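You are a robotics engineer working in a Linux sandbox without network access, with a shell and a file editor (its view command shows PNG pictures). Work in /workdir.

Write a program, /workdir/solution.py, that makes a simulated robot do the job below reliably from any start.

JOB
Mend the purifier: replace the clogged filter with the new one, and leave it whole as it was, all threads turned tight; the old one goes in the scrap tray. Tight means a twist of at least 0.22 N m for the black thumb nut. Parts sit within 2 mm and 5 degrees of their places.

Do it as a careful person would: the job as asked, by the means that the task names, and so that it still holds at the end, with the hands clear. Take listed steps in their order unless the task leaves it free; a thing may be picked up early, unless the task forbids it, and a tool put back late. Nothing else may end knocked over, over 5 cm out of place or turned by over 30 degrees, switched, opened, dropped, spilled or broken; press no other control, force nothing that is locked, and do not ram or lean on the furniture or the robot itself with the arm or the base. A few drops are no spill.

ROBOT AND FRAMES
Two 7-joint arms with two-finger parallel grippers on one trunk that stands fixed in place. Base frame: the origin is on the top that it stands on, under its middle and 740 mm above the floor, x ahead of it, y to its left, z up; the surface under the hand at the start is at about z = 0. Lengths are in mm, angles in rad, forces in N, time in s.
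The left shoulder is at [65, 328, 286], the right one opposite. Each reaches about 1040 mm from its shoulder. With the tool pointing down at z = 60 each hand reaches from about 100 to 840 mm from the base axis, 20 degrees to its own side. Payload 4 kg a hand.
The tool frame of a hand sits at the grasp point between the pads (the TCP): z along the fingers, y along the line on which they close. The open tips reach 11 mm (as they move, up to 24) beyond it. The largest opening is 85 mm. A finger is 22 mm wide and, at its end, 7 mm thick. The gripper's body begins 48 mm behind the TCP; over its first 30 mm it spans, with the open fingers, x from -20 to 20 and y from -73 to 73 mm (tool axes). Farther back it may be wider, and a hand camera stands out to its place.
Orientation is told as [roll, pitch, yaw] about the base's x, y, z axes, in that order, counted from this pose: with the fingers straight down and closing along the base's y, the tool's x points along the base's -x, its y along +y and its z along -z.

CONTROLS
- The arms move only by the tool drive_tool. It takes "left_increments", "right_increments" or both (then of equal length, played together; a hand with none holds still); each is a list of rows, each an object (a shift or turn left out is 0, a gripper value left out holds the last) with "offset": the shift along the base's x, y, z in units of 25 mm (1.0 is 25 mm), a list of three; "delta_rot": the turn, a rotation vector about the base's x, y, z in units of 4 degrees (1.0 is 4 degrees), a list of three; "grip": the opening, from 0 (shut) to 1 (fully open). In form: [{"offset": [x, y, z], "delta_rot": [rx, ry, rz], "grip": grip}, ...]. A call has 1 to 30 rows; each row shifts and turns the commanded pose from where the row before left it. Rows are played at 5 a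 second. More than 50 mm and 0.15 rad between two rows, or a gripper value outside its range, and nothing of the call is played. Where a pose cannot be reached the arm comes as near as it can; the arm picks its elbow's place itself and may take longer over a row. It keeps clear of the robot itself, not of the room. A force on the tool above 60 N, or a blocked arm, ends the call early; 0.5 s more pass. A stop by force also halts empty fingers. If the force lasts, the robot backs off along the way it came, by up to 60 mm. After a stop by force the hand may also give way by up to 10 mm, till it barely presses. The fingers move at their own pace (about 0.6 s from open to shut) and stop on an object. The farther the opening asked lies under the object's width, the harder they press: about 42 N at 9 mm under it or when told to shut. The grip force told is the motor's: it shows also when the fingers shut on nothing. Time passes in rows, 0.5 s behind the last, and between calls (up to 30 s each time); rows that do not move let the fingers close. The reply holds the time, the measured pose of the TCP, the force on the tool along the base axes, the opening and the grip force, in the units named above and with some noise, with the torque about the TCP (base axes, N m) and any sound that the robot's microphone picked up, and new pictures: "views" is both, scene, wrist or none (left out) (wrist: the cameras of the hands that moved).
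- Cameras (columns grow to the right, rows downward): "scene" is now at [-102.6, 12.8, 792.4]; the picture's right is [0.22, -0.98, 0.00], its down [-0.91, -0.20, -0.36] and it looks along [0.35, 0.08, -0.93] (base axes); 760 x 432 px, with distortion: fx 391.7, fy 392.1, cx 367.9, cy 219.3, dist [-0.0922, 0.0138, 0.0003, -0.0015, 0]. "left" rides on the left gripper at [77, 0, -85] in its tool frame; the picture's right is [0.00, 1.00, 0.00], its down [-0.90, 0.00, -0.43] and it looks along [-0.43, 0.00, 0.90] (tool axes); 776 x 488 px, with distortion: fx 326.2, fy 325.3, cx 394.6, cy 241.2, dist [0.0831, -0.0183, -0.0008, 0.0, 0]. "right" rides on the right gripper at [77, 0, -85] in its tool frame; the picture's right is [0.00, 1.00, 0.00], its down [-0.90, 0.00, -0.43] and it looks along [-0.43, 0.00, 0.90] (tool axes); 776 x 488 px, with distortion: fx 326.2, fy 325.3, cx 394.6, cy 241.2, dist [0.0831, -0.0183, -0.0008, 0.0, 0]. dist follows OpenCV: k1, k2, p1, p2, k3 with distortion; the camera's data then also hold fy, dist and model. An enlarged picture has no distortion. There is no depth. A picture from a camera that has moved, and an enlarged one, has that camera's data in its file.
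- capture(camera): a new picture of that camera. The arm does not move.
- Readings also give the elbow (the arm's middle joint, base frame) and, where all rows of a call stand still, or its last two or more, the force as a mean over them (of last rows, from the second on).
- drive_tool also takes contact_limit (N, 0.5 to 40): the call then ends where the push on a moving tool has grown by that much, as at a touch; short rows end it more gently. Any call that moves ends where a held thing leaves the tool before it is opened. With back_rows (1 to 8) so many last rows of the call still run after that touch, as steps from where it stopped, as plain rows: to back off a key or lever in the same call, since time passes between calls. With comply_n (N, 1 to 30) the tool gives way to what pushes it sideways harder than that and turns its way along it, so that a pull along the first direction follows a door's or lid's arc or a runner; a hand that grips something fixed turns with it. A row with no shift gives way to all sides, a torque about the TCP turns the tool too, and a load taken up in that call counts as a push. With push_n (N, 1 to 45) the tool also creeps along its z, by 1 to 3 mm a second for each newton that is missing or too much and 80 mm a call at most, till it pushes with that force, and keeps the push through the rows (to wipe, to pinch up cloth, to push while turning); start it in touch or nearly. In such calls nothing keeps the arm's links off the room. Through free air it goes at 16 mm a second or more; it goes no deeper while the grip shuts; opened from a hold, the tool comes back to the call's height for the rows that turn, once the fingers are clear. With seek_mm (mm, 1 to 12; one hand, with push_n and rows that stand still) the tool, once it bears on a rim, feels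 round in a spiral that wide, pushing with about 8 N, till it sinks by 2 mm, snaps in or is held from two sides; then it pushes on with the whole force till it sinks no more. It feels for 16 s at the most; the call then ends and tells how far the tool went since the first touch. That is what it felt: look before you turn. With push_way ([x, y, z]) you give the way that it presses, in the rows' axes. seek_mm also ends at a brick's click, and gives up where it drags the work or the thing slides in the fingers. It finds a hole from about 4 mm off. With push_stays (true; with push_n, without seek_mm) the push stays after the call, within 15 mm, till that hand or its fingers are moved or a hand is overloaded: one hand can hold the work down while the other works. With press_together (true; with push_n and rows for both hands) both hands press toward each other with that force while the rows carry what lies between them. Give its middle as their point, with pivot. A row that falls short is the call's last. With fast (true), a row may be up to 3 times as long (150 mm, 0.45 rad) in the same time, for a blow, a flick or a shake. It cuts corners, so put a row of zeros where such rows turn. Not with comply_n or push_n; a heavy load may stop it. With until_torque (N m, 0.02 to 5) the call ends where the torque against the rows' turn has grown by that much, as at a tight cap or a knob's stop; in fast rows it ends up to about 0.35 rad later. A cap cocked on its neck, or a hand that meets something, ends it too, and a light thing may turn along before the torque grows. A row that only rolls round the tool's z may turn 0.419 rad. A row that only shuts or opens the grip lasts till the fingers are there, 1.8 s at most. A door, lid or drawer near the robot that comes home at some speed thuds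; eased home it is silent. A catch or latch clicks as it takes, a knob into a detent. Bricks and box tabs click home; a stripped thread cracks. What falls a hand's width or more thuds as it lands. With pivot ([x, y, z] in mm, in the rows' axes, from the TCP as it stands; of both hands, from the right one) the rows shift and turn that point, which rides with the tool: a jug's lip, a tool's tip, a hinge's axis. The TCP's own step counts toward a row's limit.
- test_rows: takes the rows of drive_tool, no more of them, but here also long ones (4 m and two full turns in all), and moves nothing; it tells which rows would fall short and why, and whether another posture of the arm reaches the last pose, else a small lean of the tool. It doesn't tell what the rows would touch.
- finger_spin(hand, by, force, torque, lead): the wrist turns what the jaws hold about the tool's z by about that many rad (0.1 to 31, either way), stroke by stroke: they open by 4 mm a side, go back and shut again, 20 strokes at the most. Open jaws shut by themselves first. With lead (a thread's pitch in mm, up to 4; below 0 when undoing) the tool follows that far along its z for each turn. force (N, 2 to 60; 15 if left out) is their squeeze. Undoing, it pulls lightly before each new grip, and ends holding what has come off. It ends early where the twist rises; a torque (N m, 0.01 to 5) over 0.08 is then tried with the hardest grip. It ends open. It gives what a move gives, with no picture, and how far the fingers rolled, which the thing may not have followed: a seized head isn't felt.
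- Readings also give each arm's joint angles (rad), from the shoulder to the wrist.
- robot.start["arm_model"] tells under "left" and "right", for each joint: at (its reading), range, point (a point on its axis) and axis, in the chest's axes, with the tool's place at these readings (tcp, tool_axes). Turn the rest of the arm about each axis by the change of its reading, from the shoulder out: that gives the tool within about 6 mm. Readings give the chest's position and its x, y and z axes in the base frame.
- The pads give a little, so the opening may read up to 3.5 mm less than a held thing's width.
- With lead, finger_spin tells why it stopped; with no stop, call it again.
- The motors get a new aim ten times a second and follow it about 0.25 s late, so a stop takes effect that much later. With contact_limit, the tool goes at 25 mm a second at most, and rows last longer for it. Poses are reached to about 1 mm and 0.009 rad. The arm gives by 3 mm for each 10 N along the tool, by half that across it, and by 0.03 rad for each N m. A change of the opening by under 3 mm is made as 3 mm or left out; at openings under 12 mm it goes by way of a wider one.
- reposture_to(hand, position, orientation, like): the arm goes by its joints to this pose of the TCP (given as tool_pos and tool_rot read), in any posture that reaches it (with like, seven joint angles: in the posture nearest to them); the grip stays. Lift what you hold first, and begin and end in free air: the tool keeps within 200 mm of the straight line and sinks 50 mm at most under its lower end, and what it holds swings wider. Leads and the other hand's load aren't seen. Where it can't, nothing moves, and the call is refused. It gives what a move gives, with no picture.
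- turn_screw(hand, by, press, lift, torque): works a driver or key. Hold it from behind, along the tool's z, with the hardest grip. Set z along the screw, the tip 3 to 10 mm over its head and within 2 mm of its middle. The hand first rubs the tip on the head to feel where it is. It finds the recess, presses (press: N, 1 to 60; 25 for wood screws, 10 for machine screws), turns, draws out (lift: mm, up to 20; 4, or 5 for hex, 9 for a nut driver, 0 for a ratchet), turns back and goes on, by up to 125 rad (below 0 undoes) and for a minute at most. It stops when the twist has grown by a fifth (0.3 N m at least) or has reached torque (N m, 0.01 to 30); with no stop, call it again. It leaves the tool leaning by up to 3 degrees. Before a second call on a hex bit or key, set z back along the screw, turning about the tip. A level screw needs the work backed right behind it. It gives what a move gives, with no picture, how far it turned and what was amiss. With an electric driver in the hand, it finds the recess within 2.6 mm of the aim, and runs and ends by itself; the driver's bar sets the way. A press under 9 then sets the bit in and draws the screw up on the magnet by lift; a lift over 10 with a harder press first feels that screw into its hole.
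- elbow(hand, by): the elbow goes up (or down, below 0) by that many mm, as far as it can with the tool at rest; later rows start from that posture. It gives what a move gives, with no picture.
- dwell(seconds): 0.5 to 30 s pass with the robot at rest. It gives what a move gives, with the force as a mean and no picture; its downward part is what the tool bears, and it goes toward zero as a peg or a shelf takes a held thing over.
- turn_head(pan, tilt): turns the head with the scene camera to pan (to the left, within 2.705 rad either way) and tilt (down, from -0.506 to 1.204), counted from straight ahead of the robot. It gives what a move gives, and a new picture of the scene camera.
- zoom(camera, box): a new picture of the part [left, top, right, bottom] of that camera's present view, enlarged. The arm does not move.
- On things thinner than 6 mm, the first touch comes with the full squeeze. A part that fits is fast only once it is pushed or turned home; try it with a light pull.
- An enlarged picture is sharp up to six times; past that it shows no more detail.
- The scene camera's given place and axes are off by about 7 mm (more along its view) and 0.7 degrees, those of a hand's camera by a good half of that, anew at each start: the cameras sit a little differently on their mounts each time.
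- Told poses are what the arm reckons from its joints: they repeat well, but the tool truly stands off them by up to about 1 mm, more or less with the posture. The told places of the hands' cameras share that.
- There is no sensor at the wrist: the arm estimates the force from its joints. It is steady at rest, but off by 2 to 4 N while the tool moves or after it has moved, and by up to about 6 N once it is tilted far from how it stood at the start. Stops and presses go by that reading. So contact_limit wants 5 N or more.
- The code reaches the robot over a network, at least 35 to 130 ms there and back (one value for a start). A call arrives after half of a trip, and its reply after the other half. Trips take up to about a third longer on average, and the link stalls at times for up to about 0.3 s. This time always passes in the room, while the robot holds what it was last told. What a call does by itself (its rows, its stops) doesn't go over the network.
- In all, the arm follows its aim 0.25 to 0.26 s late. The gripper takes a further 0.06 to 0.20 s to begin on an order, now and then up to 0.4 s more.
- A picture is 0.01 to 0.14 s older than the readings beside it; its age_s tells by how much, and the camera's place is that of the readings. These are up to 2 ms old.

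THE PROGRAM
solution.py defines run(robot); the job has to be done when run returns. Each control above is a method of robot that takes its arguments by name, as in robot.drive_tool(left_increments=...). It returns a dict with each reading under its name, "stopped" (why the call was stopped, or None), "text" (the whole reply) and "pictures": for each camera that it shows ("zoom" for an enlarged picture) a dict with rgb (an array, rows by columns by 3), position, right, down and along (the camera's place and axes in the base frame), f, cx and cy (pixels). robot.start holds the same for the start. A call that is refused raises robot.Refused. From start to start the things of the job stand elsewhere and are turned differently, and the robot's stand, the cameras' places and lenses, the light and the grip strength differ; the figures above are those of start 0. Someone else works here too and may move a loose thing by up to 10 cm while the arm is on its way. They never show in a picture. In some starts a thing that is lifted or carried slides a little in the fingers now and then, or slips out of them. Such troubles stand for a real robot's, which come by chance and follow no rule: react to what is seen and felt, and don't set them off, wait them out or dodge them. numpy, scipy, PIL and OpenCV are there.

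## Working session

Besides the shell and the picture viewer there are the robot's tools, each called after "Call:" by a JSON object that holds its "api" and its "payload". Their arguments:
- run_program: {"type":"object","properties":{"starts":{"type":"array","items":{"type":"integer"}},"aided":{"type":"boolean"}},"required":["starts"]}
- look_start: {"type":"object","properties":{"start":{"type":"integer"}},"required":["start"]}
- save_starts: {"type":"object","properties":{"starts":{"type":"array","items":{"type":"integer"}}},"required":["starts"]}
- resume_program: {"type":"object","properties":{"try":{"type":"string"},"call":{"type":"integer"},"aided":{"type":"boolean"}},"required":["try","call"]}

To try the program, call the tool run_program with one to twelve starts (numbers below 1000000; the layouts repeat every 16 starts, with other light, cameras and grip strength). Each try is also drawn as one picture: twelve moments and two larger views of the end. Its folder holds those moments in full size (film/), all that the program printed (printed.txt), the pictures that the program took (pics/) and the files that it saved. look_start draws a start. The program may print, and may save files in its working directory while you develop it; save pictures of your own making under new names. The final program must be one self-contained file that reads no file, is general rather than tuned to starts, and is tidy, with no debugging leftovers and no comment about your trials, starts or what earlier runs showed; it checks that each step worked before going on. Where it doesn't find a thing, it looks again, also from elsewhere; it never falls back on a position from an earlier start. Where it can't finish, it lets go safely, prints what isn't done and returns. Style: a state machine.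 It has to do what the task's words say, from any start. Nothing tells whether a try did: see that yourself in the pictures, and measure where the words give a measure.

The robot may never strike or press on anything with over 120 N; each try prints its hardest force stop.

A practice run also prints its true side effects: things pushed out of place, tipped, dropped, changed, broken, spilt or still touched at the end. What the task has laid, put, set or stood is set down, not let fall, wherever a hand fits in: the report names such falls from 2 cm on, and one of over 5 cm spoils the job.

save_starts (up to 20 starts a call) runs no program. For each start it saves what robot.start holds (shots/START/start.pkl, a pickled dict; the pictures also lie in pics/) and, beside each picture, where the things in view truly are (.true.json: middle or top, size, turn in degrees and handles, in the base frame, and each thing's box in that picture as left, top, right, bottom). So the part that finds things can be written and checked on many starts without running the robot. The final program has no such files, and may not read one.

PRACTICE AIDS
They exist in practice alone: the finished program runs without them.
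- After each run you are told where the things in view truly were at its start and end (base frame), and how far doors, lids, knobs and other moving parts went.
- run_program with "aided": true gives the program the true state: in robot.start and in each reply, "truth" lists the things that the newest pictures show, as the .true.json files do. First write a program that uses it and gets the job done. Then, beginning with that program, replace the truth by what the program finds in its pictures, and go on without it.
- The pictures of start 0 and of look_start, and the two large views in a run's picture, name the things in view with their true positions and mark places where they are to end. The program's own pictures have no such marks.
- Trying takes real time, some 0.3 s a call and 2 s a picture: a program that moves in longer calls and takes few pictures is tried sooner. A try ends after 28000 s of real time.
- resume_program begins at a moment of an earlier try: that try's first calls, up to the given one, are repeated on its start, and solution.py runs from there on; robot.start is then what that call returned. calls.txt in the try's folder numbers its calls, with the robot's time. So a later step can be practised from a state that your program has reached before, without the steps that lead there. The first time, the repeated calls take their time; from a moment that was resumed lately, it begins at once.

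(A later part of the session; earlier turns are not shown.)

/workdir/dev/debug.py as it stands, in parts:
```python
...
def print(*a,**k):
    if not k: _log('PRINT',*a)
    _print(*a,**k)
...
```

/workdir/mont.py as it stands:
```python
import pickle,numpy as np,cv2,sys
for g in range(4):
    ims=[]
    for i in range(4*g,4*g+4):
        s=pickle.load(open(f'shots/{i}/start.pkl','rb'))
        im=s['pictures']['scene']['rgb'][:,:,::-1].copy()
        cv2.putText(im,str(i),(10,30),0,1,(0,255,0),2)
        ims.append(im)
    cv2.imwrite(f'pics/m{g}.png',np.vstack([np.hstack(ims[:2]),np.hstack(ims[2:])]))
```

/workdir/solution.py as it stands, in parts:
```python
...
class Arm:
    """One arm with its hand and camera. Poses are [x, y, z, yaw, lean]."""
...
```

```bash
cd /workdir && cat src/f_task.py; cat dev/debug.py dev/build.sh dev/lib.py dev/c.sh dev/show.sh
```

```text
# ---------------------------------------------------------------- the job

class Mender:
    """The state machine: each state is a method that gives the next state."""

    TRAVEL = 165.0          # the grasp point's height between places
    LEANS = (0.0, 0.18, -0.18, 0.32, -0.32, 0.46, -0.46, 0.6, -0.6)
    TRIES = 6
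    TIGHT = 0.32            # N m, with a margin over what the job asks

    def __init__(self, robot):
        self.robot = robot
        self.arms = [Arm(robot, side) for side in ("left", "right")]
        self.arm = None
        self.room = None
        self.places = {}
        self.stack = [OLD_FILTER, GUARD, NUT]   # what sits on the rod, from below
        self.held = None
        self.steps = [
            (self.survey, "find the purifier, the new filter and the tray"),
            (self.measure, "measure the purifier's place"),
            (self.undo_nut, "undo the thumb nut and set it aside"),
            (self.lift_guard, "take the guard off"),
            (self.scrap_old_filter, "put the clogged filter in the scrap tray"),
            (self.fit_new_filter, "put the new filter on"),
            (self.fit_guard, "put the guard back"),
            (self.fit_nut, "put the thumb nut back"),
            (self.tighten, "turn the thumb nut tight"),
            (self.withdraw, "take the hand clear")]

    def run(self):
        for index, (state, _) in enumerate(self.steps):
            for attempt in range(self.TRIES):
                try:
                    if attempt:
                        self.regroup()
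                    state()
                    break
                except (Setback, self.robot.Refused) as why:
                    print(f"{state.__name__}: {why}")
            else:
                print("Not done:", "; ".join(task for _, task in self.steps[index:]))
                return
        print("The purifier is mended.")

    # states

    def survey(self):
        for arm in self.arms:
            arm.park()
            arm.grip(20.0)
        view = View(self.robot.turn_head(pan=0.0, tilt=1.204)["pictures"]["scene"])
        for thing in (HOUSING, TRAY, NEW_FILTER):
            place = find(view, thing, Room.CENTRE, 380, 8.0)
            if place is None:
                raise Setback(f"the {thing.name} is not in sight")
            place.position = view.origin + (place.position - view.origin) * view.origin[2] / (view.origin[2] - place.position[2])
            self.places[thing] = place
        self.arm, idle = self.arms[::-1] if self.places[HOUSING].position[1] > 0 else self.arms
        self.posts = [(np.zeros(3), 46.0, 230.0), (230 * UP, 40.0, 900.0),
                      (self.arm.shoulder * [1, 1, 0], 48.0, 330.0), (idle.shoulder * [1, 1, 0], 48.0, 680.0)]
        self.scene = view
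        self.room = Room(view, self.places, self.posts)

    def measure(self):
        arm, views, places = self.arm, [], []
        arm.mount = np.zeros(6)
        for roll, height in ((-1.7, 240.0), (-1.7, 160.0), (0.0, 200.0), (1.7, 160.0), (1.7, 240.0)):
            station = Station(self.places[HOUSING].position + height * UP, height, (), roll, 3.0)
            arm.approach(self.room, station, opening=85.0)
            view = arm.look()
            place = find(view, HOUSING, self.places[HOUSING].position * [1, 1, 0], 130, 8.0)
            if place is None:
                raise Setback("the purifier is not in sight")
            if places:
                place.yaw = places[0].yaw + wrapped(place.yaw - places[0].yaw, math.pi / 2)
            self.places[HOUSING] = Place(place.position * [1, 1, 0], place.yaw)
            views.append(view)
            places.append(place)
        mount, place, worst = calibrate(views, places)
        if worst > 1.0:
            raise Setback("the views of the purifier disagree")
        arm.mount = mount
        self.note(HOUSING, place)

    def undo_nut(self):
        arm = self.arm
        if NUT in self.stack:
            self.reach_nut(116.5)
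            arm.grip(0.0)
            self.check_grip(NUT)
            for _ in range(10):
                stopped = arm.call("finger_spin", hand=arm.side, by=-25.0, force=25.0, lead=-THREAD_PITCH)
                arm.forget_aim()
                if stopped and "come off" in stopped:
                    break
            else:
                raise Setback("the nut does not come off")
            arm.grip(0.0)
            self.lift(NUT)
        self.set_aside(NUT)

    def lift_guard(self):
        if GUARD in self.stack:
            self.pick(GUARD)
        self.set_aside(GUARD)

    def scrap_old_filter(self):
        self.pick(OLD_FILTER, TRAY)
        self.put(OLD_FILTER, TRAY)

    def fit_new_filter(self):
        self.pick(NEW_FILTER, HOUSING)
        self.put(NEW_FILTER, HOUSING)

    def fit_guard(self):
        self.pick(GUARD, HOUSING)
        self.put(GUARD, HOUSING)

    def fit_nut(self):
        self.pick(NUT, HOUSING)
        self.put(NUT, HOUSING)

    def tighten(self):
        arm = self.arm
        for _ in range(8):
            stopped = arm.call("finger_spin", hand=arm.side, by=25.0, force=20.0, lead=THREAD_PITCH, torque=0.25)
            arm.forget_aim()
            if stopped:
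                break
        arm.rise(self.TRAVEL, 56.0)
        self.reach_nut(119.0)
        for _ in range(2):
            arm.grip(0.0)
            arm.call("dwell", seconds=2.0)
            for _ in range(5):
                arm.drive([arm.aim - [0, 0, 0, 0.03 * k, 0] for k in (1, 2, 3)], push_n=10.0)
                arm.call("dwell", seconds=2.0)
            arm.grip(56.0)
            arm.call("dwell", seconds=2.0)
            break

    def withdraw(self):
        self.arm.rise(260.0, 60.0)
        self.arm.look()

    def regroup(self):
        if self.arm:
            self.arm.rise(self.TRAVEL)

    # where things are

    def note(self, thing, place):
        self.places[thing] = place
        for part in self.stack:
            self.places[part] = Place(self.places[HOUSING].position + part.seat * UP)

    def observe(self, thing):
        """Look at a thing from where the hand is; gives how far it is from where it was thought."""
        thing = HOUSING if thing in self.stack else thing
        before = self.places[thing]
        place = find(self.arm.look(self.held), thing, before.position, 130)
        if place is None:
            raise Setback(f"the {thing.name} is not in sight")
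        self.note(thing, place)
        return np.linalg.norm(place.position - before.position)

    def station_at(self, part):
        near = (HOUSING, *self.stack) if part in self.stack else (part,)
        return Station(self.places[part].position + part.hold * UP, self.TRAVEL, near)

    def station_for(self, part, home):
        floor = TRAY_FLOOR if home is TRAY else part.seat
        near = (TRAY,) if home is TRAY else (HOUSING, *self.stack)
        return Station(self.places[home].position + (floor + part.hold) * UP, self.TRAVEL, (part, *near))

    # handling

    def above(self, point, height):
        return np.concatenate([point[:2], [height], self.arm.aim[3:]])

    def reach_nut(self, height):
        for _ in range(3):
            self.arm.approach(self.room, self.station_at(NUT), opening=NUT.opening)
            if self.observe(HOUSING) < 10:
                break
        self.arm.settle(self.above(self.places[HOUSING].position, 142.0))
        if self.arm.feel_down(height, 10.0):
            raise Setback("something is in the way of the fingers")

    def check_grip(self, part):
        if abs(self.arm.gap - 2 * part.radius) > 3.5:
            raise Setback(f"the {part.name} is not in the fingers")

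    def lift(self, part):
        self.check_grip(part)
        self.held = part
        if part in self.stack:
            self.stack.remove(part)
        del self.places[part]
        self.arm.rise(self.TRAVEL)
        self.check_grip(part)

    def pick(self, part, home=None):
        arm = self.arm
        if self.held is part:
            return
        leans = self.LEANS if part in (OLD_FILTER, NEW_FILTER) else (0.0,)
        for _ in range(4):
            onward = home and self.station_for(part, home)
            arm.approach(self.room, self.station_at(part), onward, leans, part.opening)
            if self.observe(part) > 12:
                continue
            close = self.places[part].position[2] + part.height + 32
            arm.settle(self.above(self.places[part].position, close))
            if self.observe(part) < 5:
                break
            arm.rise(self.TRAVEL)
        else:
            raise Setback(f"the {part.name} does not stay put")
        arm.settle(self.above(self.places[part].position, close))
        if arm.feel_down(self.station_at(part).point[2], 10.0):
            raise Setback(f"something is in the way round the {part.name}")
        arm.grip(0.0)
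        self.lift(part)

    def lower(self, part, floor):
        """Sink till the held part rests; gives whether it rests on that floor."""
        for limit in (7.0, 11.0):
            touched = self.arm.feel_down(floor + part.hold - 6, limit)
            self.check_grip(part)
            if touched and abs(self.held_height(part, floor) - floor) < 2.5:
                return True
        return False

    def held_height(self, part, floor):
        """The height of the held part's underside; if not on the floor, it may have slid in the fingers."""
        felt = self.arm.pose[:3] - part.hold * UP
        if abs(felt[2] - floor) < 1.5:
            return felt[2]
        view = self.arm.look()
        places = [fit(view, part, Place(felt - slide * UP), (0.3, 0.3, 4.0)) for slide in range(-3, 25, 3)]
        best = max(places, key=lambda place: place.support)
        return best.position[2] if best.support > 0.5 else felt[2]

    def release(self, part, floor):
        self.places[part] = Place(np.append(self.arm.pose[:2], floor))
        self.held = None
        self.arm.grip(min(part.opening, 2 * part.radius + 16))
        self.arm.rise(self.TRAVEL)

    def set_aside(self, part):
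        arm = self.arm
        for spot in itertools.islice(self.room.parking_spots(part), 8):
            try:
                arm.approach(self.room, Station(spot + part.hold * UP, self.TRAVEL))
            except Setback:
                continue
            arm.move(raised(arm.aim, part.hold + 45))
            if self.lower(part, 0.0):
                self.release(part, 0.0)
                self.observe(part)
                return
            arm.rise(self.TRAVEL)
        raise Setback(f"no room for the {part.name}")

    def put(self, part, home):
        arm = self.arm
        for _ in range(4):
            arm.approach(self.room, self.station_for(part, home), leans=(round(arm.aim[4], 2),))
            self.check_grip(part)
            if self.observe(home) < 12:
                break
        else:
            raise Setback(f"the {home.name} does not stay put")
        floor = TRAY_FLOOR if home is TRAY else 97.0 if part is NUT else part.seat
        clear = TRAY.height + 25 if home is TRAY else ROD_TOP + 20
        arm.settle(self.above(self.places[home].position, clear + part.hold))
        if not self.lower(part, floor):
            raise Setback(f"the {part.name} does not go home")
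        if home is HOUSING:
            self.stack.append(part)
        if part is NUT:
            self.held = None
            self.note(HOUSING, self.places[HOUSING])
        else:
            self.release(part, floor)


def run(robot):
    Mender(robot).run()


# ======================= development wrapper (not part of the final program)
import pickle as _pk, time as _time, traceback as _tb
_LOG=open('log.txt','w'); _DATA=[]; _M=[None]
_NAMES={HOUSING:'blue purifier housing',TRAY:'scrap tray',NUT:'black thumb nut',GUARD:'steel filter guard',OLD_FILTER:'clogged filter',NEW_FILTER:'new filter'}
def _log(*a): print(*a,file=_LOG,flush=True)
_print=print
def print(*a,**k):
    if not k: _log('PRINT',*a)
    _print(*a,**k)
class _Spy:
    def __init__(s,r): s._r=r; s.start=r.start; s.Refused=r.Refused; s.n=0; s.truth={}
    def __getattr__(s,name):
        def f(**k):
            try: rep=getattr(s._r,name)(**k)
            except s.Refused as e: _log('REFUSED',name,e); raise
            s.n+=1
            a={x:(f'{len(v)} rows' if x.endswith('increments') else v) for x,v in k.items() if x not in('hand','like','orientation')}
            side=k.get('hand') or ('left' if 'left_increments' in k else 'right')
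            if name=='test_rows': _log(s.n,'  test',rep['text'][:170].replace('\n',' '))
            elif name in('capture','zoom','turn_head'):
                s.truth={t['name']:t for t in rep.get('truth') or []}
                _log(s.n,name,a,' '.join(f"{n.split()[-2][:3]+n.split()[-1][:3]}:{t['centre'][:2]}z{t['foot_top_z'][0]:.0f}y{t['yaw']:.0f}"+(f"TILT{t['tilt']}" if t['tilt'] else '') for n,t in s.truth.items() if n in _NAMES.values()))
            else:
                g=lambda x:rep[side+'_'+x]
                _log(s.n,f"t{rep['time_s']:.0f}",name,side[0],' '.join(f'{x}={v}' for x,v in a.items()).replace(side+'_increments=',''),g('tool_pos'),g('tool_rot'),'F',g('contact_force'),'Mz',g('moment')[2],'gap',g('finger_gap'),g('grasp_force'),'q',np.round(g('joint angles'),1).tolist(),rep.get('fingers rolled',''),('STOP '+rep['stopped'][:150]) if rep['stopped'] else '')
            return rep
        return f
_find=find
def find(view,thing,centre,reach,*a,**k):
    t0=_time.time(); p=_find(view,thing,centre,reach,*a,**k); t=_M[0].robot.truth.get(_NAMES[thing])
    err=None if (p is None or t is None) else np.round(p.position-[*t['centre'][:2],t['foot_top_z'][0]],1).tolist()
    _log('   FIND',thing.name,'none' if p is None else f'{np.round(p.position,1).tolist()} yaw {math.degrees(p.yaw):.0f} sup {p.support:.2f}','err',err,f'{_time.time()-t0:.1f}s')
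    _DATA.append(dict(n=_M[0].robot.n,thing=thing.name,centre=np.array(centre),reach=reach,truth=t,place=p and (p.position.copy(),p.yaw,p.support),mount=None if _M[0].arm is None else _M[0].arm.mount.copy(),hidden=np.packbits(view.hidden),cam=view.told_origin))
    return p
_cal=calibrate
def calibrate(v,p):
    r=_cal(v,p); _log('   CAL',np.round(r[0][:3],1),np.round(np.degrees(r[0][3:]),2),np.round(r[1].position,1),round(r[2],2)); return r
_hh=Mender.held_height
def _held_height(self,part,floor):
    z=_hh(self,part,floor); view=self.arm.look(); felt=self.arm.pose[:3]-part.hold*UP
    P=[fit(view, part, Place(felt - slide * UP), (0.3, 0.3, 4.0)) for slide in range(-3, 25, 3)]
    t=self.robot.truth.get(_NAMES[part])
    _DATA.append(dict(n=self.robot.n,thing=part.name,held=True,centre=felt,floor=floor,truth=t,mount=self.arm.mount.copy(),hidden=np.packbits(view.hidden),cam=view.told_origin))
    _log('   HELD',part.name,'floor',floor,'got',round(z,1),'felt',round(felt[2],1),'true',t and t['foot_top_z'][0],sorted({(round(float(p.support),2),round(float(p.position[2]))) for p in P})[::-1][:4]); return z
Mender.held_height=_held_height
def run(robot):
    m=_M[0]=Mender(_Spy(robot))
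    def wrap(f):
        def g():
            _log('=====',f.__name__); return f()
        g.__name__=f.__name__; return g
    m.steps=[(wrap(f),t) for f,t in m.steps]
    try: m.run()
    except Exception: _log(_tb.format_exc()); _print(_tb.format_exc()[-600:])
    _pk.dump(_DATA,open('finds.pkl','wb'))
#!/bin/bash
# build.sh [debug|final] [extra files]
cd /workdir; m=$1; shift
cat src/[a-y]_*.py > solution.py
[ "$m" = debug ] && cat dev/debug.py "$@" >> solution.py
python -m py_compile solution.py && wc -l solution.py
import glob,pickle,json,os,sys
for f in sorted(glob.glob('/workdir/src/[a-y]_*.py')): exec(compile(open(f).read(),f,'exec'))
def truth(tr,name):
    for t in tr or []:
        if t['name']==name: return t
def loadpic(png):
    j=json.load(open(png[:-4]+'.json')); j['rgb']=cv2.imread(png)[:,:,::-1].copy(); return j
#!/bin/bash
# compact log filter
sed -E 's/ F \[[^]]*\]//; s/ Mz [-0-9.]+//; s/purhou/H/; s/(scrtra):\[[^]]*\]z[0-9-]+y[0-9-]+//g; s/stopped in row/row/; s/(left|right) hand would fall short: row [0-9, ]+/SHORT /; s/the arm would meet/meet/; s/ \(1 is at the shoulder\)//; s/\.0([],])/\1/g; s/drive_tool/drv/; s/\{.camera.: .[a-z]*.\}//; s/\((right|left) hand\): //; s/the force on the tool changed by as much.*/TOUCH/; s/; (another posture|no clear).*//' | cut -c1-${1:-200}
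#!/bin/bash
# short digest of logs
for d in "$@"; do echo "## $d"; grep -E "PRINT|REFUSED|HELD|CAL|Traceback|Error|FIND.*none|TILT" $d/log.txt | cut -c1-200 | uniq | head -${N:-25}; done
```

```bash
cd /workdir && ls runs/021_start7 runs/021_start7/* | head -80; cat runs/021_start7/log.txt | dev/c.sh 220 | tail -40
```

```text
runs/021_start7/calls.txt
runs/021_start7/film.png
runs/021_start7/finds.pkl
runs/021_start7/log.txt
runs/021_start7/printed.txt
runs/021_start7/solution.py

runs/021_start7:
calls.txt
film
film.png
finds.pkl
log.txt
pics
printed.txt
solution.py

runs/021_start7/film:
00_0s.png
01_20s.png
02_22s.png
03_33s.png
04_38s.png
05_112s.png
06_183s.png
07_273s.png
08_289s.png
09_321s.png
10_339s.png
11_372s.png

runs/021_start7/pics:
000_left.json
000_left.png
000_right.json
000_right.png
000_scene.json
000_scene.png
009_scene.json
009_scene.png
013_right.json
013_right.png
016_right.json
016_right.png
020_right.json
020_right.png
023_right.json
023_right.png
027_right.json
027_right.png
030_right.json
030_right.png
051_right.json
051_right.png
052_right.json
052_right.png
054_right.json
054_right.png
055_right.json
055_right.png
062_right.json
062_right.png
063_right.json
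063_right.png
065_right.json
065_right.png
066_right.json
066_right.png
073_right.json
073_right.png
074_right.json
074_right.png
076_right.json
076_right.png
077_right.json
077_right.png
083_right.json
083_right.png
084_right.json
084_right.png
84 t327 drv r 9 rows [53.8, 144, 165.8] [-0.002, -0.004, 2.464] gap 0.0 22.1 q [1.7, 0.5, 0.2, 1.6, -0.1, 1, -2.2]  
85 t329 drv r 4 rows [53.6, 144.2, 71.7] [0.001, 0, 2.465] gap 0.0 22.4 q [1.7, 0.7, 0.1, 1.7, -0.1, 0.7, -2.2]  
86 t332 drv r 14 rows contact_limit=7.0 [54, 144.1, 23.9] [0.001, 0, 2.465] gap 0.0 22.0 q [1.7, 0.8, 0.1, 1.8, -0.1, 0.6, -2.1]  STOP row 14 TOUCH
PRINT undo_nut: the thumb nut is not in the fingers
87 t334 drv r 7 rows [53.6, 143.7, 164.9] [0.001, 0, 2.465] gap 0.0 22.9 q [1.7, 0.5, 0.2, 1.6, -0.1, 1, -2.2]  
===== undo_nut
88   test every row is in reach
89 t337 drv r 12 rows [198.3, 228, 164.9] [0.002, 0, -2.442] gap 0.0 22.1 q [1.2, 0.8, -0.2, 1.2, 0.1, 1.2, -0.7]  
90 t339 drv r 4 rows [197.9, 228, 70.7] [0.003, 0, -2.442] gap 0.0 22.6 q [1.2, 0.9, -0.2, 1.3, 0.1, 1, -0.7]  
91 t342 drv r 14 rows contact_limit=7.0 [197.9, 227.6, 23.8] [0.002, 0, -2.442] gap 0.0 22.3 q [1.2, 0.9, -0.1, 1.3, 0.2, 0.9, -0.7]  STOP row 14 TOUCH
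PRINT undo_nut: the thumb nut is not in the fingers
92 t344 drv r 7 rows [197.6, 227.7, 164.7] [0.002, 0, -2.442] gap 0.0 22.2 q [1.2, 0.8, -0.2, 1.2, 0.1, 1.2, -0.7]  
===== undo_nut
93   test every row is in reach
94 t345 drv r 1 rows [197.7, 228.9, 164.6] [0.002, 0, -2.373] gap 0.0 22.1 q [1.2, 0.8, -0.2, 1.2, 0.1, 1.2, -0.7]  
95 t346 drv r 4 rows [197.9, 228.6, 71] [0.002, 0, -2.375] gap 0.0 22.2 q [1.2, 0.9, -0.2, 1.3, 0.2, 1, -0.7]  
96 t350 drv r 14 rows contact_limit=7.0 [197.4, 228.7, 23.7] [0.002, 0, -2.373] gap 0.0 22.6 q [1.2, 0.9, -0.2, 1.3, 0.2, 0.9, -0.7]  
PRINT undo_nut: the thumb nut is not in the fingers
97 t352 drv r 7 rows [198.1, 228.7, 165.1] [0.002, 0, -2.375] gap 0.0 22.3 q [1.2, 0.8, -0.2, 1.2, 0.1, 1.2, -0.7]  
===== undo_nut
98   test every row is in reach
99 t352 drv r 1 rows [198.1, 228.9, 165] [0.002, 0, -2.3] gap 0.0 22.5 q [1.2, 0.8, -0.2, 1.2, 0.1, 1.2, -0.6]  
100 t354 drv r 4 rows [197.8, 228.3, 70.9] [0.002, 0, -2.302] gap 0.0 22.3 q [1.2, 0.9, -0.2, 1.3, 0.2, 1, -0.6]  
101 t357 drv r 14 rows contact_limit=7.0 [198.3, 228.5, 23.7] [0.002, 0, -2.302] gap 0.0 22.4 q [1.2, 0.9, -0.2, 1.3, 0.2, 0.9, -0.6]  
PRINT undo_nut: the thumb nut is not in the fingers
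102 t359 drv r 7 rows [197.8, 227.9, 164.6] [0.002, 0, -2.302] gap 0.0 22.8 q [1.2, 0.8, -0.2, 1.2, 0.1, 1.2, -0.6]  
===== undo_nut
103   test every row is in reach
104 t360 drv r 1 rows [197.6, 228.1, 165.1] [0, 0.002, -2.232] gap 0.0 22.2 q [1.2, 0.8, -0.2, 1.2, 0.2, 1.2, -0.5]  
105 t361 drv r 4 rows [198.4, 228, 70.6] [0.002, 0, -2.232] gap 0.0 22.3 q [1.2, 0.9, -0.2, 1.3, 0.2, 1, -0.5]  
106 t365 drv r 14 rows contact_limit=7.0 [198, 228.7, 23.9] [0.002, 0, -2.232] gap 0.0 22.1 q [1.2, 0.9, -0.2, 1.3, 0.2, 0.9, -0.6]  
PRINT undo_nut: the thumb nut is not in the fingers
107 t366 drv r 7 rows [197.8, 227.9, 164.9] [0, 0.002, -2.232] gap 0.0 22.0 q [1.2, 0.8, -0.2, 1.2, 0.2, 1.2, -0.5]  
===== undo_nut
108   test every row is in reach
109 t367 drv r 1 rows [198, 227.9, 164.5] [0.002, 0.001, -2.168] gap 0.0 22.4 q [1.2, 0.8, -0.2, 1.2, 0.2, 1.2, -0.5]  
110 t369 drv r 4 rows [197.9, 228.3, 71.2] [0, 0, -2.168] gap 0.0 22.5 q [1.2, 0.9, -0.2, 1.3, 0.2, 1, -0.5]  
111 t372 drv r 14 rows contact_limit=7.0 [197.8, 228.5, 23.7] [0, 0.001, -2.168] gap 0.0 22.1 q [1.2, 0.9, -0.2, 1.3, 0.2, 0.9, -0.5]  
PRINT undo_nut: the thumb nut is not in the fingers
PRINT Not done: undo the thumb nut and set it aside; take the guard off; put the clogged filter in the scrap tray; put the new filter on; put the guard back; put the thumb nut back; turn the thumb nut tight; take the han
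```

```bash
cd /workdir && cat shots/0/pics/000_scene.true.json | python -c "
import json,sys
d=json.load(sys.stdin)
for t in (d if isinstance(d,list) else d.get('things',d)): print(t)
"; ls runs/021_start0; cat runs/021_start0/printed.txt
```

```text
{'name': 'blue purifier housing', 'centre': [230.0, 61.0, 51.0], 'size': [126.0, 126.0, 102.0], 'yaw': -73.0, 'tilt': 0, 'foot_top_z': [0.0, 102.0], 'box': [347, 179, 409, 239]}
{'name': 'new filter', 'centre': [209.0, 206.0, 20.0], 'size': [56.0, 56.0, 40.0], 'yaw': 58.0, 'tilt': 0, 'foot_top_z': [0.0, 40.0], 'box': [297, 189, 325, 219]}
{'name': 'steel filter guard', 'centre': [230.0, 61.0, 62.0], 'size': [70.0, 70.0, 56.0], 'yaw': -73.0, 'tilt': 0, 'foot_top_z': [34.0, 90.0], 'box': [361, 182, 395, 221]}
{'name': 'black thumb nut', 'centre': [230.0, 61.0, 99.0], 'size': [36.0, 36.0, 18.0], 'yaw': -73.0, 'tilt': 0, 'foot_top_z': [90.0, 108.0], 'box': [370, 182, 388, 201]}
{'name': 'clogged filter', 'centre': [230.0, 61.0, 54.0], 'size': [56.0, 56.0, 40.0], 'yaw': -73.0, 'tilt': 0, 'foot_top_z': [34.0, 74.0], 'box': [366, 210, 390, 217]}
{'name': 'scrap', 'top': [226.0, -160.0, 4.0], 'size': [144.0, 114.0], 'yaw': -54.0}
{'name': 'leaflet', 'centre': [462.0, -80.0, 133.0], 'size': [420.0, 193.0, 265.0], 'yaw': -82.0, 'tilt': 0, 'foot_top_z': [0.0, 265.0], 'box': [364, 28, 591, 179]}
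{'name': 'small white push button', 'centre': [303.0, 480.0, 18.0], 'size': [28.0, 28.0, 36.0], 'yaw': -90.0, 'tilt': 0, 'foot_top_z': [0.0, 36.0], 'box': [205, 140, 219, 155]}
{'name': 'scrap tray', 'centre': [226.0, -160.0, 18.0], 'size': [150.0, 120.0, 35.0], 'yaw': -54.0, 'tilt': 0, 'foot_top_z': [0.0, 35.0], 'box': [435, 193, 522, 270]}
{'name': 'yellow push button', 'centre': [228.0, 445.0, 18.0], 'size': [34.0, 34.0, 36.0], 'yaw': -90.0, 'tilt': 0, 'foot_top_z': [0.0, 36.0], 'box': [206, 169, 222, 185]}
{'name': 'leaflet', 'centre': [466.0, 720.0, 133.0], 'size': [420.0, 193.0, 265.0], 'yaw': -90.0, 'tilt': 0, 'foot_top_z': [0.0, 265.0], 'box': [26, -27, 242, 131]}
calls.txt
film
film.png
finds.pkl
log.txt
pics
printed.txt
solution.py
withdraw: the right hand did not arrive (out of reach)
The purifier is mended.
```

```bash
cd /workdir && cat runs/021_start7/log.txt | dev/c.sh 240 | sed -n 30,125p
```

```text
21 t38 drv r 4 rows [201, 82, 240.4] [0.002, 0, 0.606] gap 85.1 0.1 q [0.5, 1, -1.6, 1.6, 1, 1.6, 1.6]  
22 capture  H:[203, 77]z0y-117 newfil:[70, 236]z0y166 filgua:[203, 77]z34y-117 thunut:[203, 77]z90y-117 
   FIND purifier housing [198.5, 79.6, 4.5] yaw 63 sup 1.00 err [-4.5, 2.6, 4.5] 0.2s
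   CAL [-8.9 -0.2  5.3] [ 0.02  1.05 -2.02] [203.3  76.2   0. ] 0.39
===== undo_nut
23   test every row is in reach
24 t40 drv r 4 rows [204.3, 76.1, 164.6] [-0.005, 0.005, 0.67] gap 56.3 0.1 q [0.5, 1.1, -1.6, 1.7, 1.1, 1.5, 1.6]  
25 capture  H:[203, 77]z0y-117 newfil:[70, 236]z0y166 filgua:[203, 77]z34y-117 thunut:[203, 77]z90y-117 clofil:[203, 77]z34y-117 
   FIND purifier housing [203.1, 76.3, 0] yaw 65 sup 0.94 err [0.1, -0.7, 0] 0.2s
26 t41 drv r 3 rows [204.1, 76.9, 141.8] [-0.003, 0.003, 0.67] gap 56.3 0.0 q [0.5, 1.1, -1.5, 1.8, 1.1, 1.5, 1.6]  
27 t42 drv r 1 rows [204.2, 77, 142] [-0.003, 0.003, 0.67] gap 56.3 0.1 q [0.5, 1.1, -1.5, 1.8, 1.1, 1.5, 1.6]  
28 t43 drv r 1 rows [203.1, 75.9, 141.7] [-0.003, 0.003, 0.67] gap 56.3 0.1 q [0.5, 1.1, -1.5, 1.8, 1.1, 1.4, 1.6]  
29 t45 drv r 9 rows contact_limit=10.0 [202.6, 76.5, 116.5] [-0.003, 0.003, 0.67] gap 56.3 0.1 q [0.5, 1.1, -1.5, 1.8, 1.1, 1.4, 1.6]  
30 t47 drv r 1 rows [202.9, 76.3, 116.7] [-0.005, 0.003, 0.67] gap 35.6 29.1 q [0.5, 1.1, -1.5, 1.8, 1.1, 1.4, 1.6]  
31 t112 finger_spin r by=-25.0 force=25.0 lead=-1.25 [203.2, 77.1, 118.9] [-0.003, 0.005, 1.904] gap 53.7 0.2 q [0.5, 1, -1.4, 1.8, 1.1, 1.3, 2.9] -10.664 
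32 t183 finger_spin r by=-25.0 force=25.0 lead=-1.25 [203.4, 75.7, 120.8] [-0.012, -0.002, 1.892] gap 53.7 0.0 q [0.5, 0.9, -1.3, 1.8, 1, 1.2, 2.9] -12.566 
33 t254 finger_spin r by=-25.0 force=25.0 lead=-1.25 [203.5, 75.8, 123.4] [-0.003, -0.007, 1.892] gap 53.2 0.1 q [0.5, 0.9, -1.3, 1.8, 1, 1.2, 2.9] -12.566 
34 t273 finger_spin r by=-25.0 force=25.0 lead=-1.25 [203.8, 75.3, 129.1] [-0.005, -0.01, 1.894] gap 35.2 28.5 q [0.5, 0.9, -1.3, 1.8, 0.9, 1.2, 3] -3.142 STOP it has come off its thread and is still held
35 t274 drv r 1 rows [203.7, 75.3, 129] [-0.005, -0.01, 1.894] gap 35.2 28.9 q [0.5, 0.9, -1.3, 1.8, 0.9, 1.2, 3]  
36 t275 drv r 3 rows [203.9, 75.8, 164.8] [0.005, -0.012, 1.894] gap 35.2 27.8 q [0.5, 0.9, -1.4, 1.8, 0.9, 1.3, 3]  
37   test every row is in reach
38 t278 drv r 9 rows [197.5, 228.4, 164.5] [0.002, 0, 0.92] gap 35.2 28.2 q [0.9, 1, -1, 1.2, 0.8, 1.4, 2.2]  
39 t279 drv r 4 rows [197.8, 228.8, 71.1] [0.002, 0, 0.922] gap 35.2 28.5 q [0.9, 1.1, -1, 1.3, 0.9, 1.2, 2.2]  
40 t282 drv r 14 rows contact_limit=7.0 [198.1, 228.7, 28.6] [0.002, -0.003, 0.92] gap 35.2 28.1 q [0.9, 1.1, -0.9, 1.3, 0.9, 1.1, 2.1]  STOP row 14 TOUCH
41 capture  H:[204, 76]z0y-117 newfil:[70, 236]z0y166 filgua:[203, 76]z34y-117 thunut:[198, 229]z0y-109 
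42 capture  H:[204, 76]z0y-117 newfil:[70, 236]z0y166 filgua:[203, 76]z34y-117 thunut:[198, 229]z0y-109 
   HELD thumb nut floor 0.0 got -4.0 felt 2.1 true 0.0 [(0.94, -4), (0.91, -4), (0.85, -10), (0.81, 5)]
43 t285 drv r 5 rows contact_limit=11.0 [197.9, 228.6, 28.6] [0.002, -0.003, 0.92] gap 35.2 28.3 q [0.9, 1.1, -0.9, 1.3, 0.9, 1.1, 2.1]  STOP row 5 TOUCH
44 capture  H:[204, 76]z0y-117 newfil:[70, 236]z0y166 filgua:[203, 76]z34y-117 thunut:[198, 229]z0y-109 
45 capture  H:[204, 76]z0y-117 newfil:[70, 236]z0y166 filgua:[203, 76]z34y-117 thunut:[198, 229]z0y-109 
   HELD thumb nut floor 0.0 got -4.3 felt 2.1 true 0.0 [(0.97, -4), (0.88, -4), (0.82, -16), (0.8, 7)]
46 t287 drv r 7 rows [198.2, 229, 165.8] [0, -0.002, 0.921] gap 35.2 28.2 q [0.9, 1, -1, 1.2, 0.8, 1.4, 2.2]  
47   test every row is in reach
48 t289 drv r 5 rows [233.8, 263.3, 164.2] [-0.005, -0.001, 0.462] gap 35.2 28.8 q [1, 1, -0.9, 1, 0.7, 1.4, 1.9]  
49 t290 drv r 4 rows [233.5, 263.2, 71.4] [-0.004, -0.004, 0.464] gap 35.2 28.5 q [0.9, 1.1, -0.9, 1.1, 0.8, 1.3, 1.9]  
50 t293 drv r 14 rows contact_limit=7.0 [234.5, 263.7, 28.7] [-0.004, -0.004, 0.464] gap 35.2 28.3 q [0.9, 1.2, -0.8, 1.1, 0.8, 1.2, 1.8]  STOP row 13 TOUCH
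51 capture  H:[204, 76]z0y-117 newfil:[70, 236]z0y166 filgua:[203, 76]z34y-117 thunut:[235, 264]z0y-135 
52 capture  H:[204, 76]z0y-117 newfil:[70, 236]z0y166 filgua:[203, 76]z34y-117 thunut:[235, 264]z0y-135 
   HELD thumb nut floor 0.0 got -4.3 felt 2.2 true 0.0 [(0.94, -5), (0.87, 5), (0.76, -15), (0.76, -17)]
53 t296 drv r 5 rows contact_limit=11.0 [234.4, 264.4, 28.7] [0, 0.005, 0.463] gap 35.2 28.7 q [0.9, 1.2, -0.8, 1.1, 0.8, 1.2, 1.9]  STOP row 5 TOUCH
54 capture  H:[204, 76]z0y-117 newfil:[70, 236]z0y166 filgua:[203, 76]z34y-117 thunut:[234, 264]z0y-135 
55 capture  H:[204, 76]z0y-117 newfil:[70, 236]z0y166 filgua:[203, 76]z34y-117 thunut:[234, 264]z0y-135 
   HELD thumb nut floor 0.0 got 4.1 felt 2.2 true 0.0 [(0.97, -4), (0.94, 4), (0.94, -4), (0.71, -20)]
56 t298 drv r 7 rows [233.9, 263.6, 165.4] [0, 0.005, 0.464] gap 35.2 28.0 q [1, 1, -0.9, 1, 0.7, 1.4, 1.9]  
57   test every row is in reach
58 t300 drv r 3 rows [270.1, 298.9, 164.4] [0.002, -0.002, 0.267] gap 35.2 28.3 q [1, 1.1, -0.8, 0.7, 0.7, 1.5, 1.9]  
59 t301 drv r 4 rows [269, 299.3, 70.6] [0.002, -0.002, 0.267] gap 35.2 28.2 q [1, 1.2, -0.8, 0.8, 0.8, 1.3, 1.8]  
60 t304 drv r 14 rows contact_limit=7.0 [270.1, 299.3, 28.7] [0.002, -0.002, 0.267] gap 35.2 27.9 q [1, 1.2, -0.8, 0.9, 0.8, 1.3, 1.8]  STOP row 14 TOUCH
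61 capture  H:[204, 76]z0y-117 newfil:[70, 236]z0y166 filgua:[203, 76]z34y-117 thunut:[270, 299]z0y-147 
62 capture  H:[204, 76]z0y-117 newfil:[70, 236]z0y166 filgua:[203, 76]z34y-117 thunut:[270, 299]z0y-147 
   HELD thumb nut floor 0.0 got -4.7 felt 2.2 true 0.0 [(0.97, -4), (0.97, -5), (0.93, 5), (0.8, -24)]
63 t307 drv r 5 rows contact_limit=11.0 [270.1, 299.6, 28.7] [0.004, -0.002, 0.267] gap 35.2 28.2 q [1, 1.2, -0.8, 0.9, 0.8, 1.3, 1.8]  STOP row 5 TOUCH
64 capture  H:[204, 76]z0y-117 newfil:[70, 236]z0y166 filgua:[203, 76]z34y-117 thunut:[270, 300]z0y-147 
65 capture  H:[204, 76]z0y-117 newfil:[70, 236]z0y166 filgua:[203, 76]z34y-117 thunut:[270, 300]z0y-147 
   HELD thumb nut floor 0.0 got -4.6 felt 2.2 true 0.0 [(0.97, -4), (0.97, -5), (0.94, 5), (0.94, -4)]
66 t309 drv r 7 rows [269.6, 299.8, 165] [-0.005, 0, 0.269] gap 35.2 27.7 q [1, 1.1, -0.8, 0.7, 0.7, 1.5, 1.9]  
67   test every row is in reach
68 t312 drv r 9 rows [102.1, 143.2, 164.6] [-0.005, -0.003, -0.709] gap 35.2 28.0 q [1.1, 0.6, -0.6, 1.6, 0.4, 1.1, 0.6]  
69 t313 drv r 4 rows [101.7, 143.1, 70.9] [-0.005, -0.004, -0.707] gap 35.2 27.7 q [1.1, 0.8, -0.5, 1.7, 0.5, 0.8, 0.5]  
70 t316 drv r 14 rows contact_limit=7.0 [101.5, 143.7, 28.7] [-0.005, -0.004, -0.707] gap 35.2 28.0 q [1.2, 0.8, -0.5, 1.7, 0.6, 0.7, 0.5]  STOP row 14 TOUCH
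71 capture  H:[204, 76]z0y-117 newfil:[70, 236]z0y166 filgua:[203, 76]z34y-117 thunut:[102, 144]z0y157 
72 capture  H:[204, 76]z0y-117 newfil:[70, 236]z0y166 filgua:[203, 76]z34y-117 thunut:[102, 144]z0y157 
   HELD thumb nut floor 0.0 got -3.4 felt 2.2 true 0.0 [(1, -3), (0.75, 4), (0.68, -18), (0.64, -17)]
73 t318 drv r 5 rows contact_limit=11.0 [101.7, 143.8, 28.7] [-0.005, -0.003, -0.709] gap 35.2 27.8 q [1.2, 0.8, -0.5, 1.7, 0.6, 0.7, 0.5]  STOP row 5 TOUCH
74 capture  H:[204, 76]z0y-117 newfil:[70, 236]z0y166 filgua:[203, 76]z34y-117 thunut:[102, 144]z0y157 
75 capture  H:[204, 76]z0y-117 newfil:[70, 236]z0y166 filgua:[203, 76]z34y-117 thunut:[102, 144]z0y157 
   HELD thumb nut floor 0.0 got -3.5 felt 2.2 true 0.0 [(1, -3), (0.9, 5), (0.62, -8), (0.57, -15)]
76 t321 drv r 7 rows [102.3, 143.7, 165.1] [0.003, -0.002, -0.708] gap 35.2 28.0 q [1.1, 0.6, -0.6, 1.6, 0.4, 1, 0.6]  
77   test SHORT (row 2: meet the other arm; short by 18.0 mm and 0.157 rad
78   test SHORT (row 1: meet the other arm; short by 5.0 mm and 0.017 rad
79   test every row is in reach
80 t325 drv r 19 rows [213.2, 299.4, 164.6] [0.007, -0.003, -2.84] gap 0.0 22.0 q [1.3, 0.9, -0.1, 0.8, 0.1, 1.4, -1.1]  STOP row 17 the held thing left the tool; the commanded pose is now the measured one
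81   test SHORT (row 3: meet the other arm; short by 38.0 mm and 0.244 rad
82   test SHORT (row 3: meet the other arm; short by 24.0 mm and 0.175 rad
83   test every row is in reach
84 t327 drv r 9 rows [53.8, 144, 165.8] [-0.002, -0.004, 2.464] gap 0.0 22.1 q [1.7, 0.5, 0.2, 1.6, -0.1, 1, -2.2]  
85 t329 drv r 4 rows [53.6, 144.2, 71.7] [0.001, 0, 2.465] gap 0.0 22.4 q [1.7, 0.7, 0.1, 1.7, -0.1, 0.7, -2.2]  
86 t332 drv r 14 rows contact_limit=7.0 [54, 144.1, 23.9] [0.001, 0, 2.465] gap 0.0 22.0 q [1.7, 0.8, 0.1, 1.8, -0.1, 0.6, -2.1]  STOP row 14 TOUCH
PRINT undo_nut: the thumb nut is not in the fingers
87 t334 drv r 7 rows [53.6, 143.7, 164.9] [0.001, 0, 2.465] gap 0.0 22.9 q [1.7, 0.5, 0.2, 1.6, -0.1, 1, -2.2]  
===== undo_nut
88   test every row is in reach
89 t337 drv r 12 rows [198.3, 228, 164.9] [0.002, 0, -2.442] gap 0.0 22.1 q [1.2, 0.8, -0.2, 1.2, 0.1, 1.2, -0.7]  
90 t339 drv r 4 rows [197.9, 228, 70.7] [0.003, 0, -2.442] gap 0.0 22.6 q [1.2, 0.9, -0.2, 1.3, 0.1, 1, -0.7]  
91 t342 drv r 14 rows contact_limit=7.0 [197.9, 227.6, 23.8] [0.002, 0, -2.442] gap 0.0 22.3 q [1.2, 0.9, -0.1, 1.3, 0.2, 0.9, -0.7]  STOP row 14 TOUCH
PRINT undo_nut: the thumb nut is not in the fingers
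92 t344 drv r 7 rows [197.6, 227.7, 164.7] [0.002, 0, -2.442] gap 0.0 22.2 q [1.2, 0.8, -0.2, 1.2, 0.1, 1.2, -0.7]  
===== undo_nut
93   test every row is in reach
94 t345 drv r 1 rows [197.7, 228.9, 164.6] [0.002, 0, -2.373] gap 0.0 22.1 q [1.2, 0.8, -0.2, 1.2, 0.1, 1.2, -0.7]  
95 t346 drv r 4 rows [197.9, 228.6, 71] [0.002, 0, -2.375] gap 0.0 22.2 q [1.2, 0.9, -0.2, 1.3, 0.2, 1, -0.7]  
96 t350 drv r 14 rows contact_limit=7.0 [197.4, 228.7, 23.7] [0.002, 0, -2.373] gap 0.0 22.6 q [1.2, 0.9, -0.2, 1.3, 0.2, 0.9, -0.7]  
PRINT undo_nut: the thumb nut is not in the fingers
97 t352 drv r 7 rows [198.1, 228.7, 165.1] [0.002, 0, -2.375] gap 0.0 22.3 q [1.2, 0.8, -0.2, 1.2, 0.1, 1.2, -0.7]  
===== undo_nut
98   test every row is in reach
```

View /workdir/runs/021_start0/film.png

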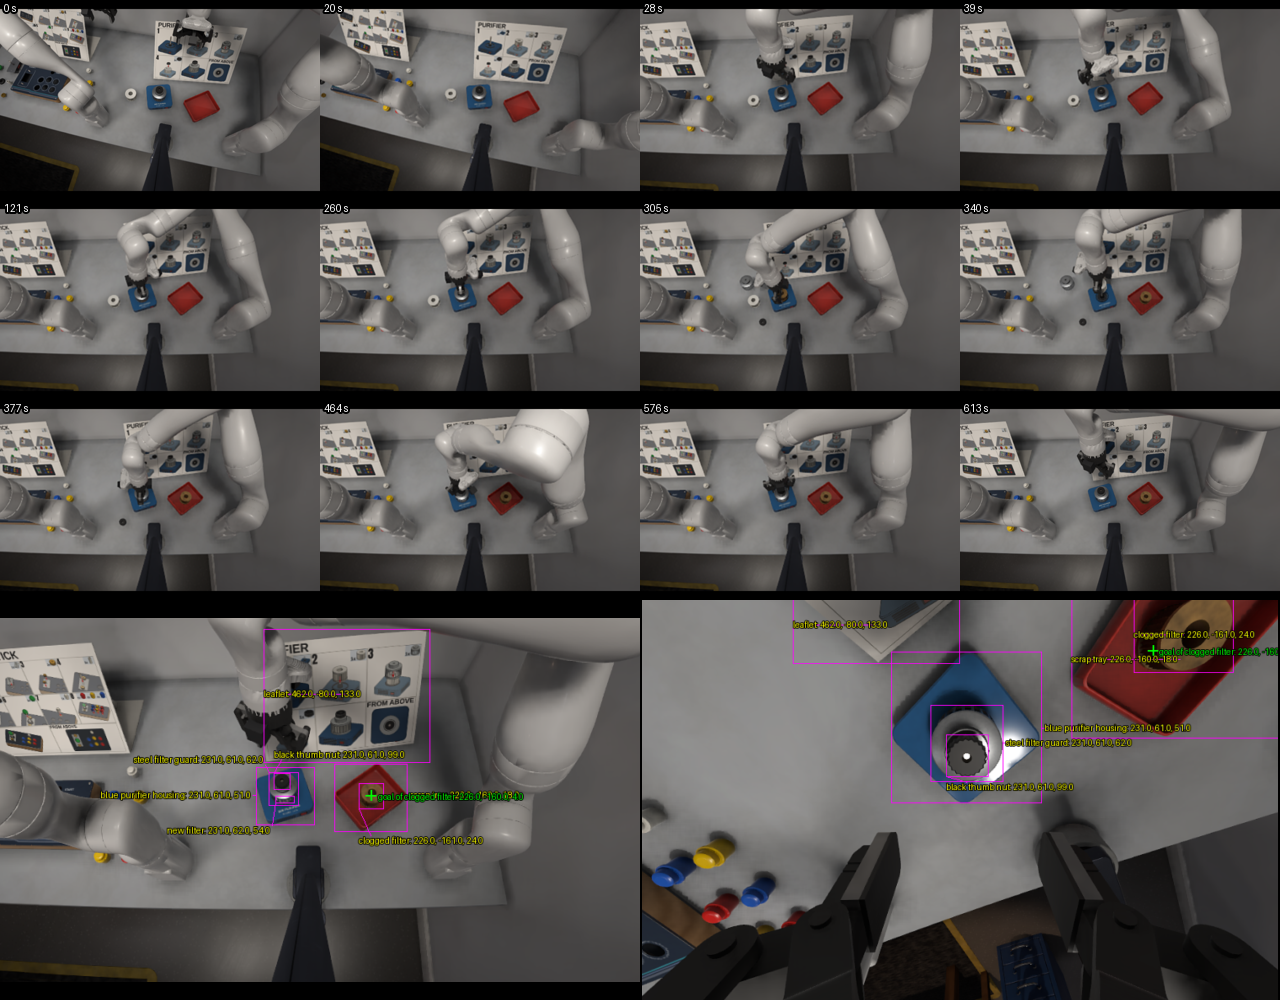

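```bash
cd /workdir && sed -n 80,92p runs/021_start7/calls.txt | cut -c1-200; cat > dev/x_look.py <<'EOF'

def run(robot):
    import sys
    arm=Arm.__new__(Arm)
    print({k:v for k,v in robot.start.items() if k in('stopped','time_s','right_tool_pos')}, robot.start['text'][-400:])
    def tr(r): print([(t['name'],t['centre'],t['tilt'],t['foot_top_z']) for t in r.get('truth') or [] if 'nut' in t['name']])
    r=robot.drive_tool(right_increments=[{"offset":[0,0,1.5],"grip":1.0}]*2,views='both'); tr(r)
    r=robot.dwell(seconds=3)
    r=robot.reposture_to(hand='right',position=[405,-328,616],orientation=[0,0.5,math.pi],like=[0.0, -0.15, 0.0, 1.1, 0.0, 1.7, 0.0])
    for pan in (0,0.9,-0.9):
        r=robot.turn_head(pan=pan,tilt=1.204); tr(r)
EOF
cat src/[a-y]_*.py dev/x_look.py > solution.py
```

```text
80 324.8 s drive_tool
81 324.8 s test_rows
82 324.9 s test_rows
83 324.9 s test_rows
84 327.3 s drive_tool
85 328.6 s drive_tool
86 332.2 s drive_tool
87 334.2 s drive_tool
88 334.2 s test_rows
89 337.3 s drive_tool
90 338.6 s drive_tool
91 342.2 s drive_tool
92 344.2 s drive_tool
```

Call:
{"api": "resume_program", "payload": {"try": "021_start7", "call": 80, "aided": true}}

```text
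start 7: the program ran to its end; ended at 338 s after 6 calls; force stops 0; side effects: none; picture: runs/022_start7/film.png
truly, at the start (base frame, mm): blue purifier housing middle [203.0, 77.0, 51.0], turned -117.0 degrees; new filter middle [70.0, 236.0, 20.0], turned 166.0 degrees; steel filter guard middle [203.0, 77.0, 62.0], turned -117.0 degrees; black thumb nut middle [203.0, 77.0, 99.0], turned -117.0 degrees; scrap top [129.0, -114.0, 4.0], turned -95.0 degrees; leaflet middle [408.0, -4.0, 133.0], turned -90.0 degrees; small white push button middle [303.0, 480.0, 18.0], turned -90.0 degrees; leaflet middle [467.0, 720.0, 133.0], turned -90.0 degrees; yellow push button middle [228.0, 445.0, 18.0], turned -90.0 degrees; blue push button middle [228.0, 515.0, 18.0], turned -90.0 degrees; scrap tray middle [129.0, -114.0, 18.0], turned -95.0 degrees
truly, at the end (base frame, mm): blue purifier housing middle [204.0, 76.0, 51.0], turned -117.0 degrees; new filter middle [70.0, 236.0, 20.0], turned 166.0 degrees; steel filter guard middle [203.0, 76.0, 62.0], turned -117.0 degrees; black thumb nut middle [332.0, 389.0, 9.0], turned -141.0 degrees; clogged filter middle [203.0, 76.0, 54.0], turned -117.0 degrees; scrap top [129.0, -114.0, 4.0], turned -95.0 degrees
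{'stopped': 'stopped in row 17 (right hand): the held thing left the tool; the commanded pose is now the measured one', 'time_s': 324.8, 'right_tool_pos': [213.3, 299.5, 164.5]} es: [1.307, 0.949, -0.066, 0.806, 0.056, 1.396, -1.054]
right_elbow: [153.9, -1.1, 530.9]
right joints allow a turn about the tool's z of: [2.269, -4.363]
chest position: [-0.0, -0.1, 285.9]
chest axes: [[1.0, 0.0, 0.0], [0.0, 1.0, 0.0], [0.0, 0.0, 1.0]]
head pan, tilt: [0.0, 1.199]
heard: thud
stopped in row 17 (right hand): the held thing left the tool; the commanded pose is now the measured one
[('black thumb nut', [332.0, 389.0, 9.0], 180, [0.0, 19.0])]
[('black thumb nut', [332.0, 389.0, 9.0], 180, [0.0, 19.0])]
[('black thumb nut', [332.0, 389.0, 9.0], 180, [0.0, 19.0])]
[('black thumb nut', [332.0, 389.0, 9.0], 180, [0.0, 19.0])]
```

```bash
cd /workdir && ls runs/022_start7/pics; python dev/mont.py /tmp/m.png 2 776 runs/022_start7/pics/*_right.png runs/022_start7/pics/*_scene.png; cat dev/mont.py
```

```text
095_right.json
095_right.png
095_scene.json
095_scene.png
098_scene.json
098_scene.png
099_scene.json
099_scene.png
100_scene.json
100_scene.png
import cv2,numpy as np,sys
# usage: mont.py out cols width files...
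out,cols,w=sys.argv[1],int(sys.argv[2]),int(sys.argv[3]); fs=sys.argv[4:]
hh=int(w*488/776); ims=[]
for f in fs:
    x=cv2.imread(f); s=min(w/x.shape[1],hh/x.shape[0]); x=cv2.resize(x,None,fx=s,fy=s,interpolation=cv2.INTER_AREA)
    c=np.zeros((hh,w,3),np.uint8); c[:x.shape[0],:x.shape[1]]=x[:hh,:w]
    cv2.putText(c,'/'.join(f.split('/')[-3::2])[-34:],(3,13),0,0.42,(0,255,0),1); ims.append(c)
while len(ims)%cols: ims.append(np.zeros_like(ims[0]))
cv2.imwrite(out,np.vstack([np.hstack(ims[i:i+cols]) for i in range(0,len(ims),cols)]))
```

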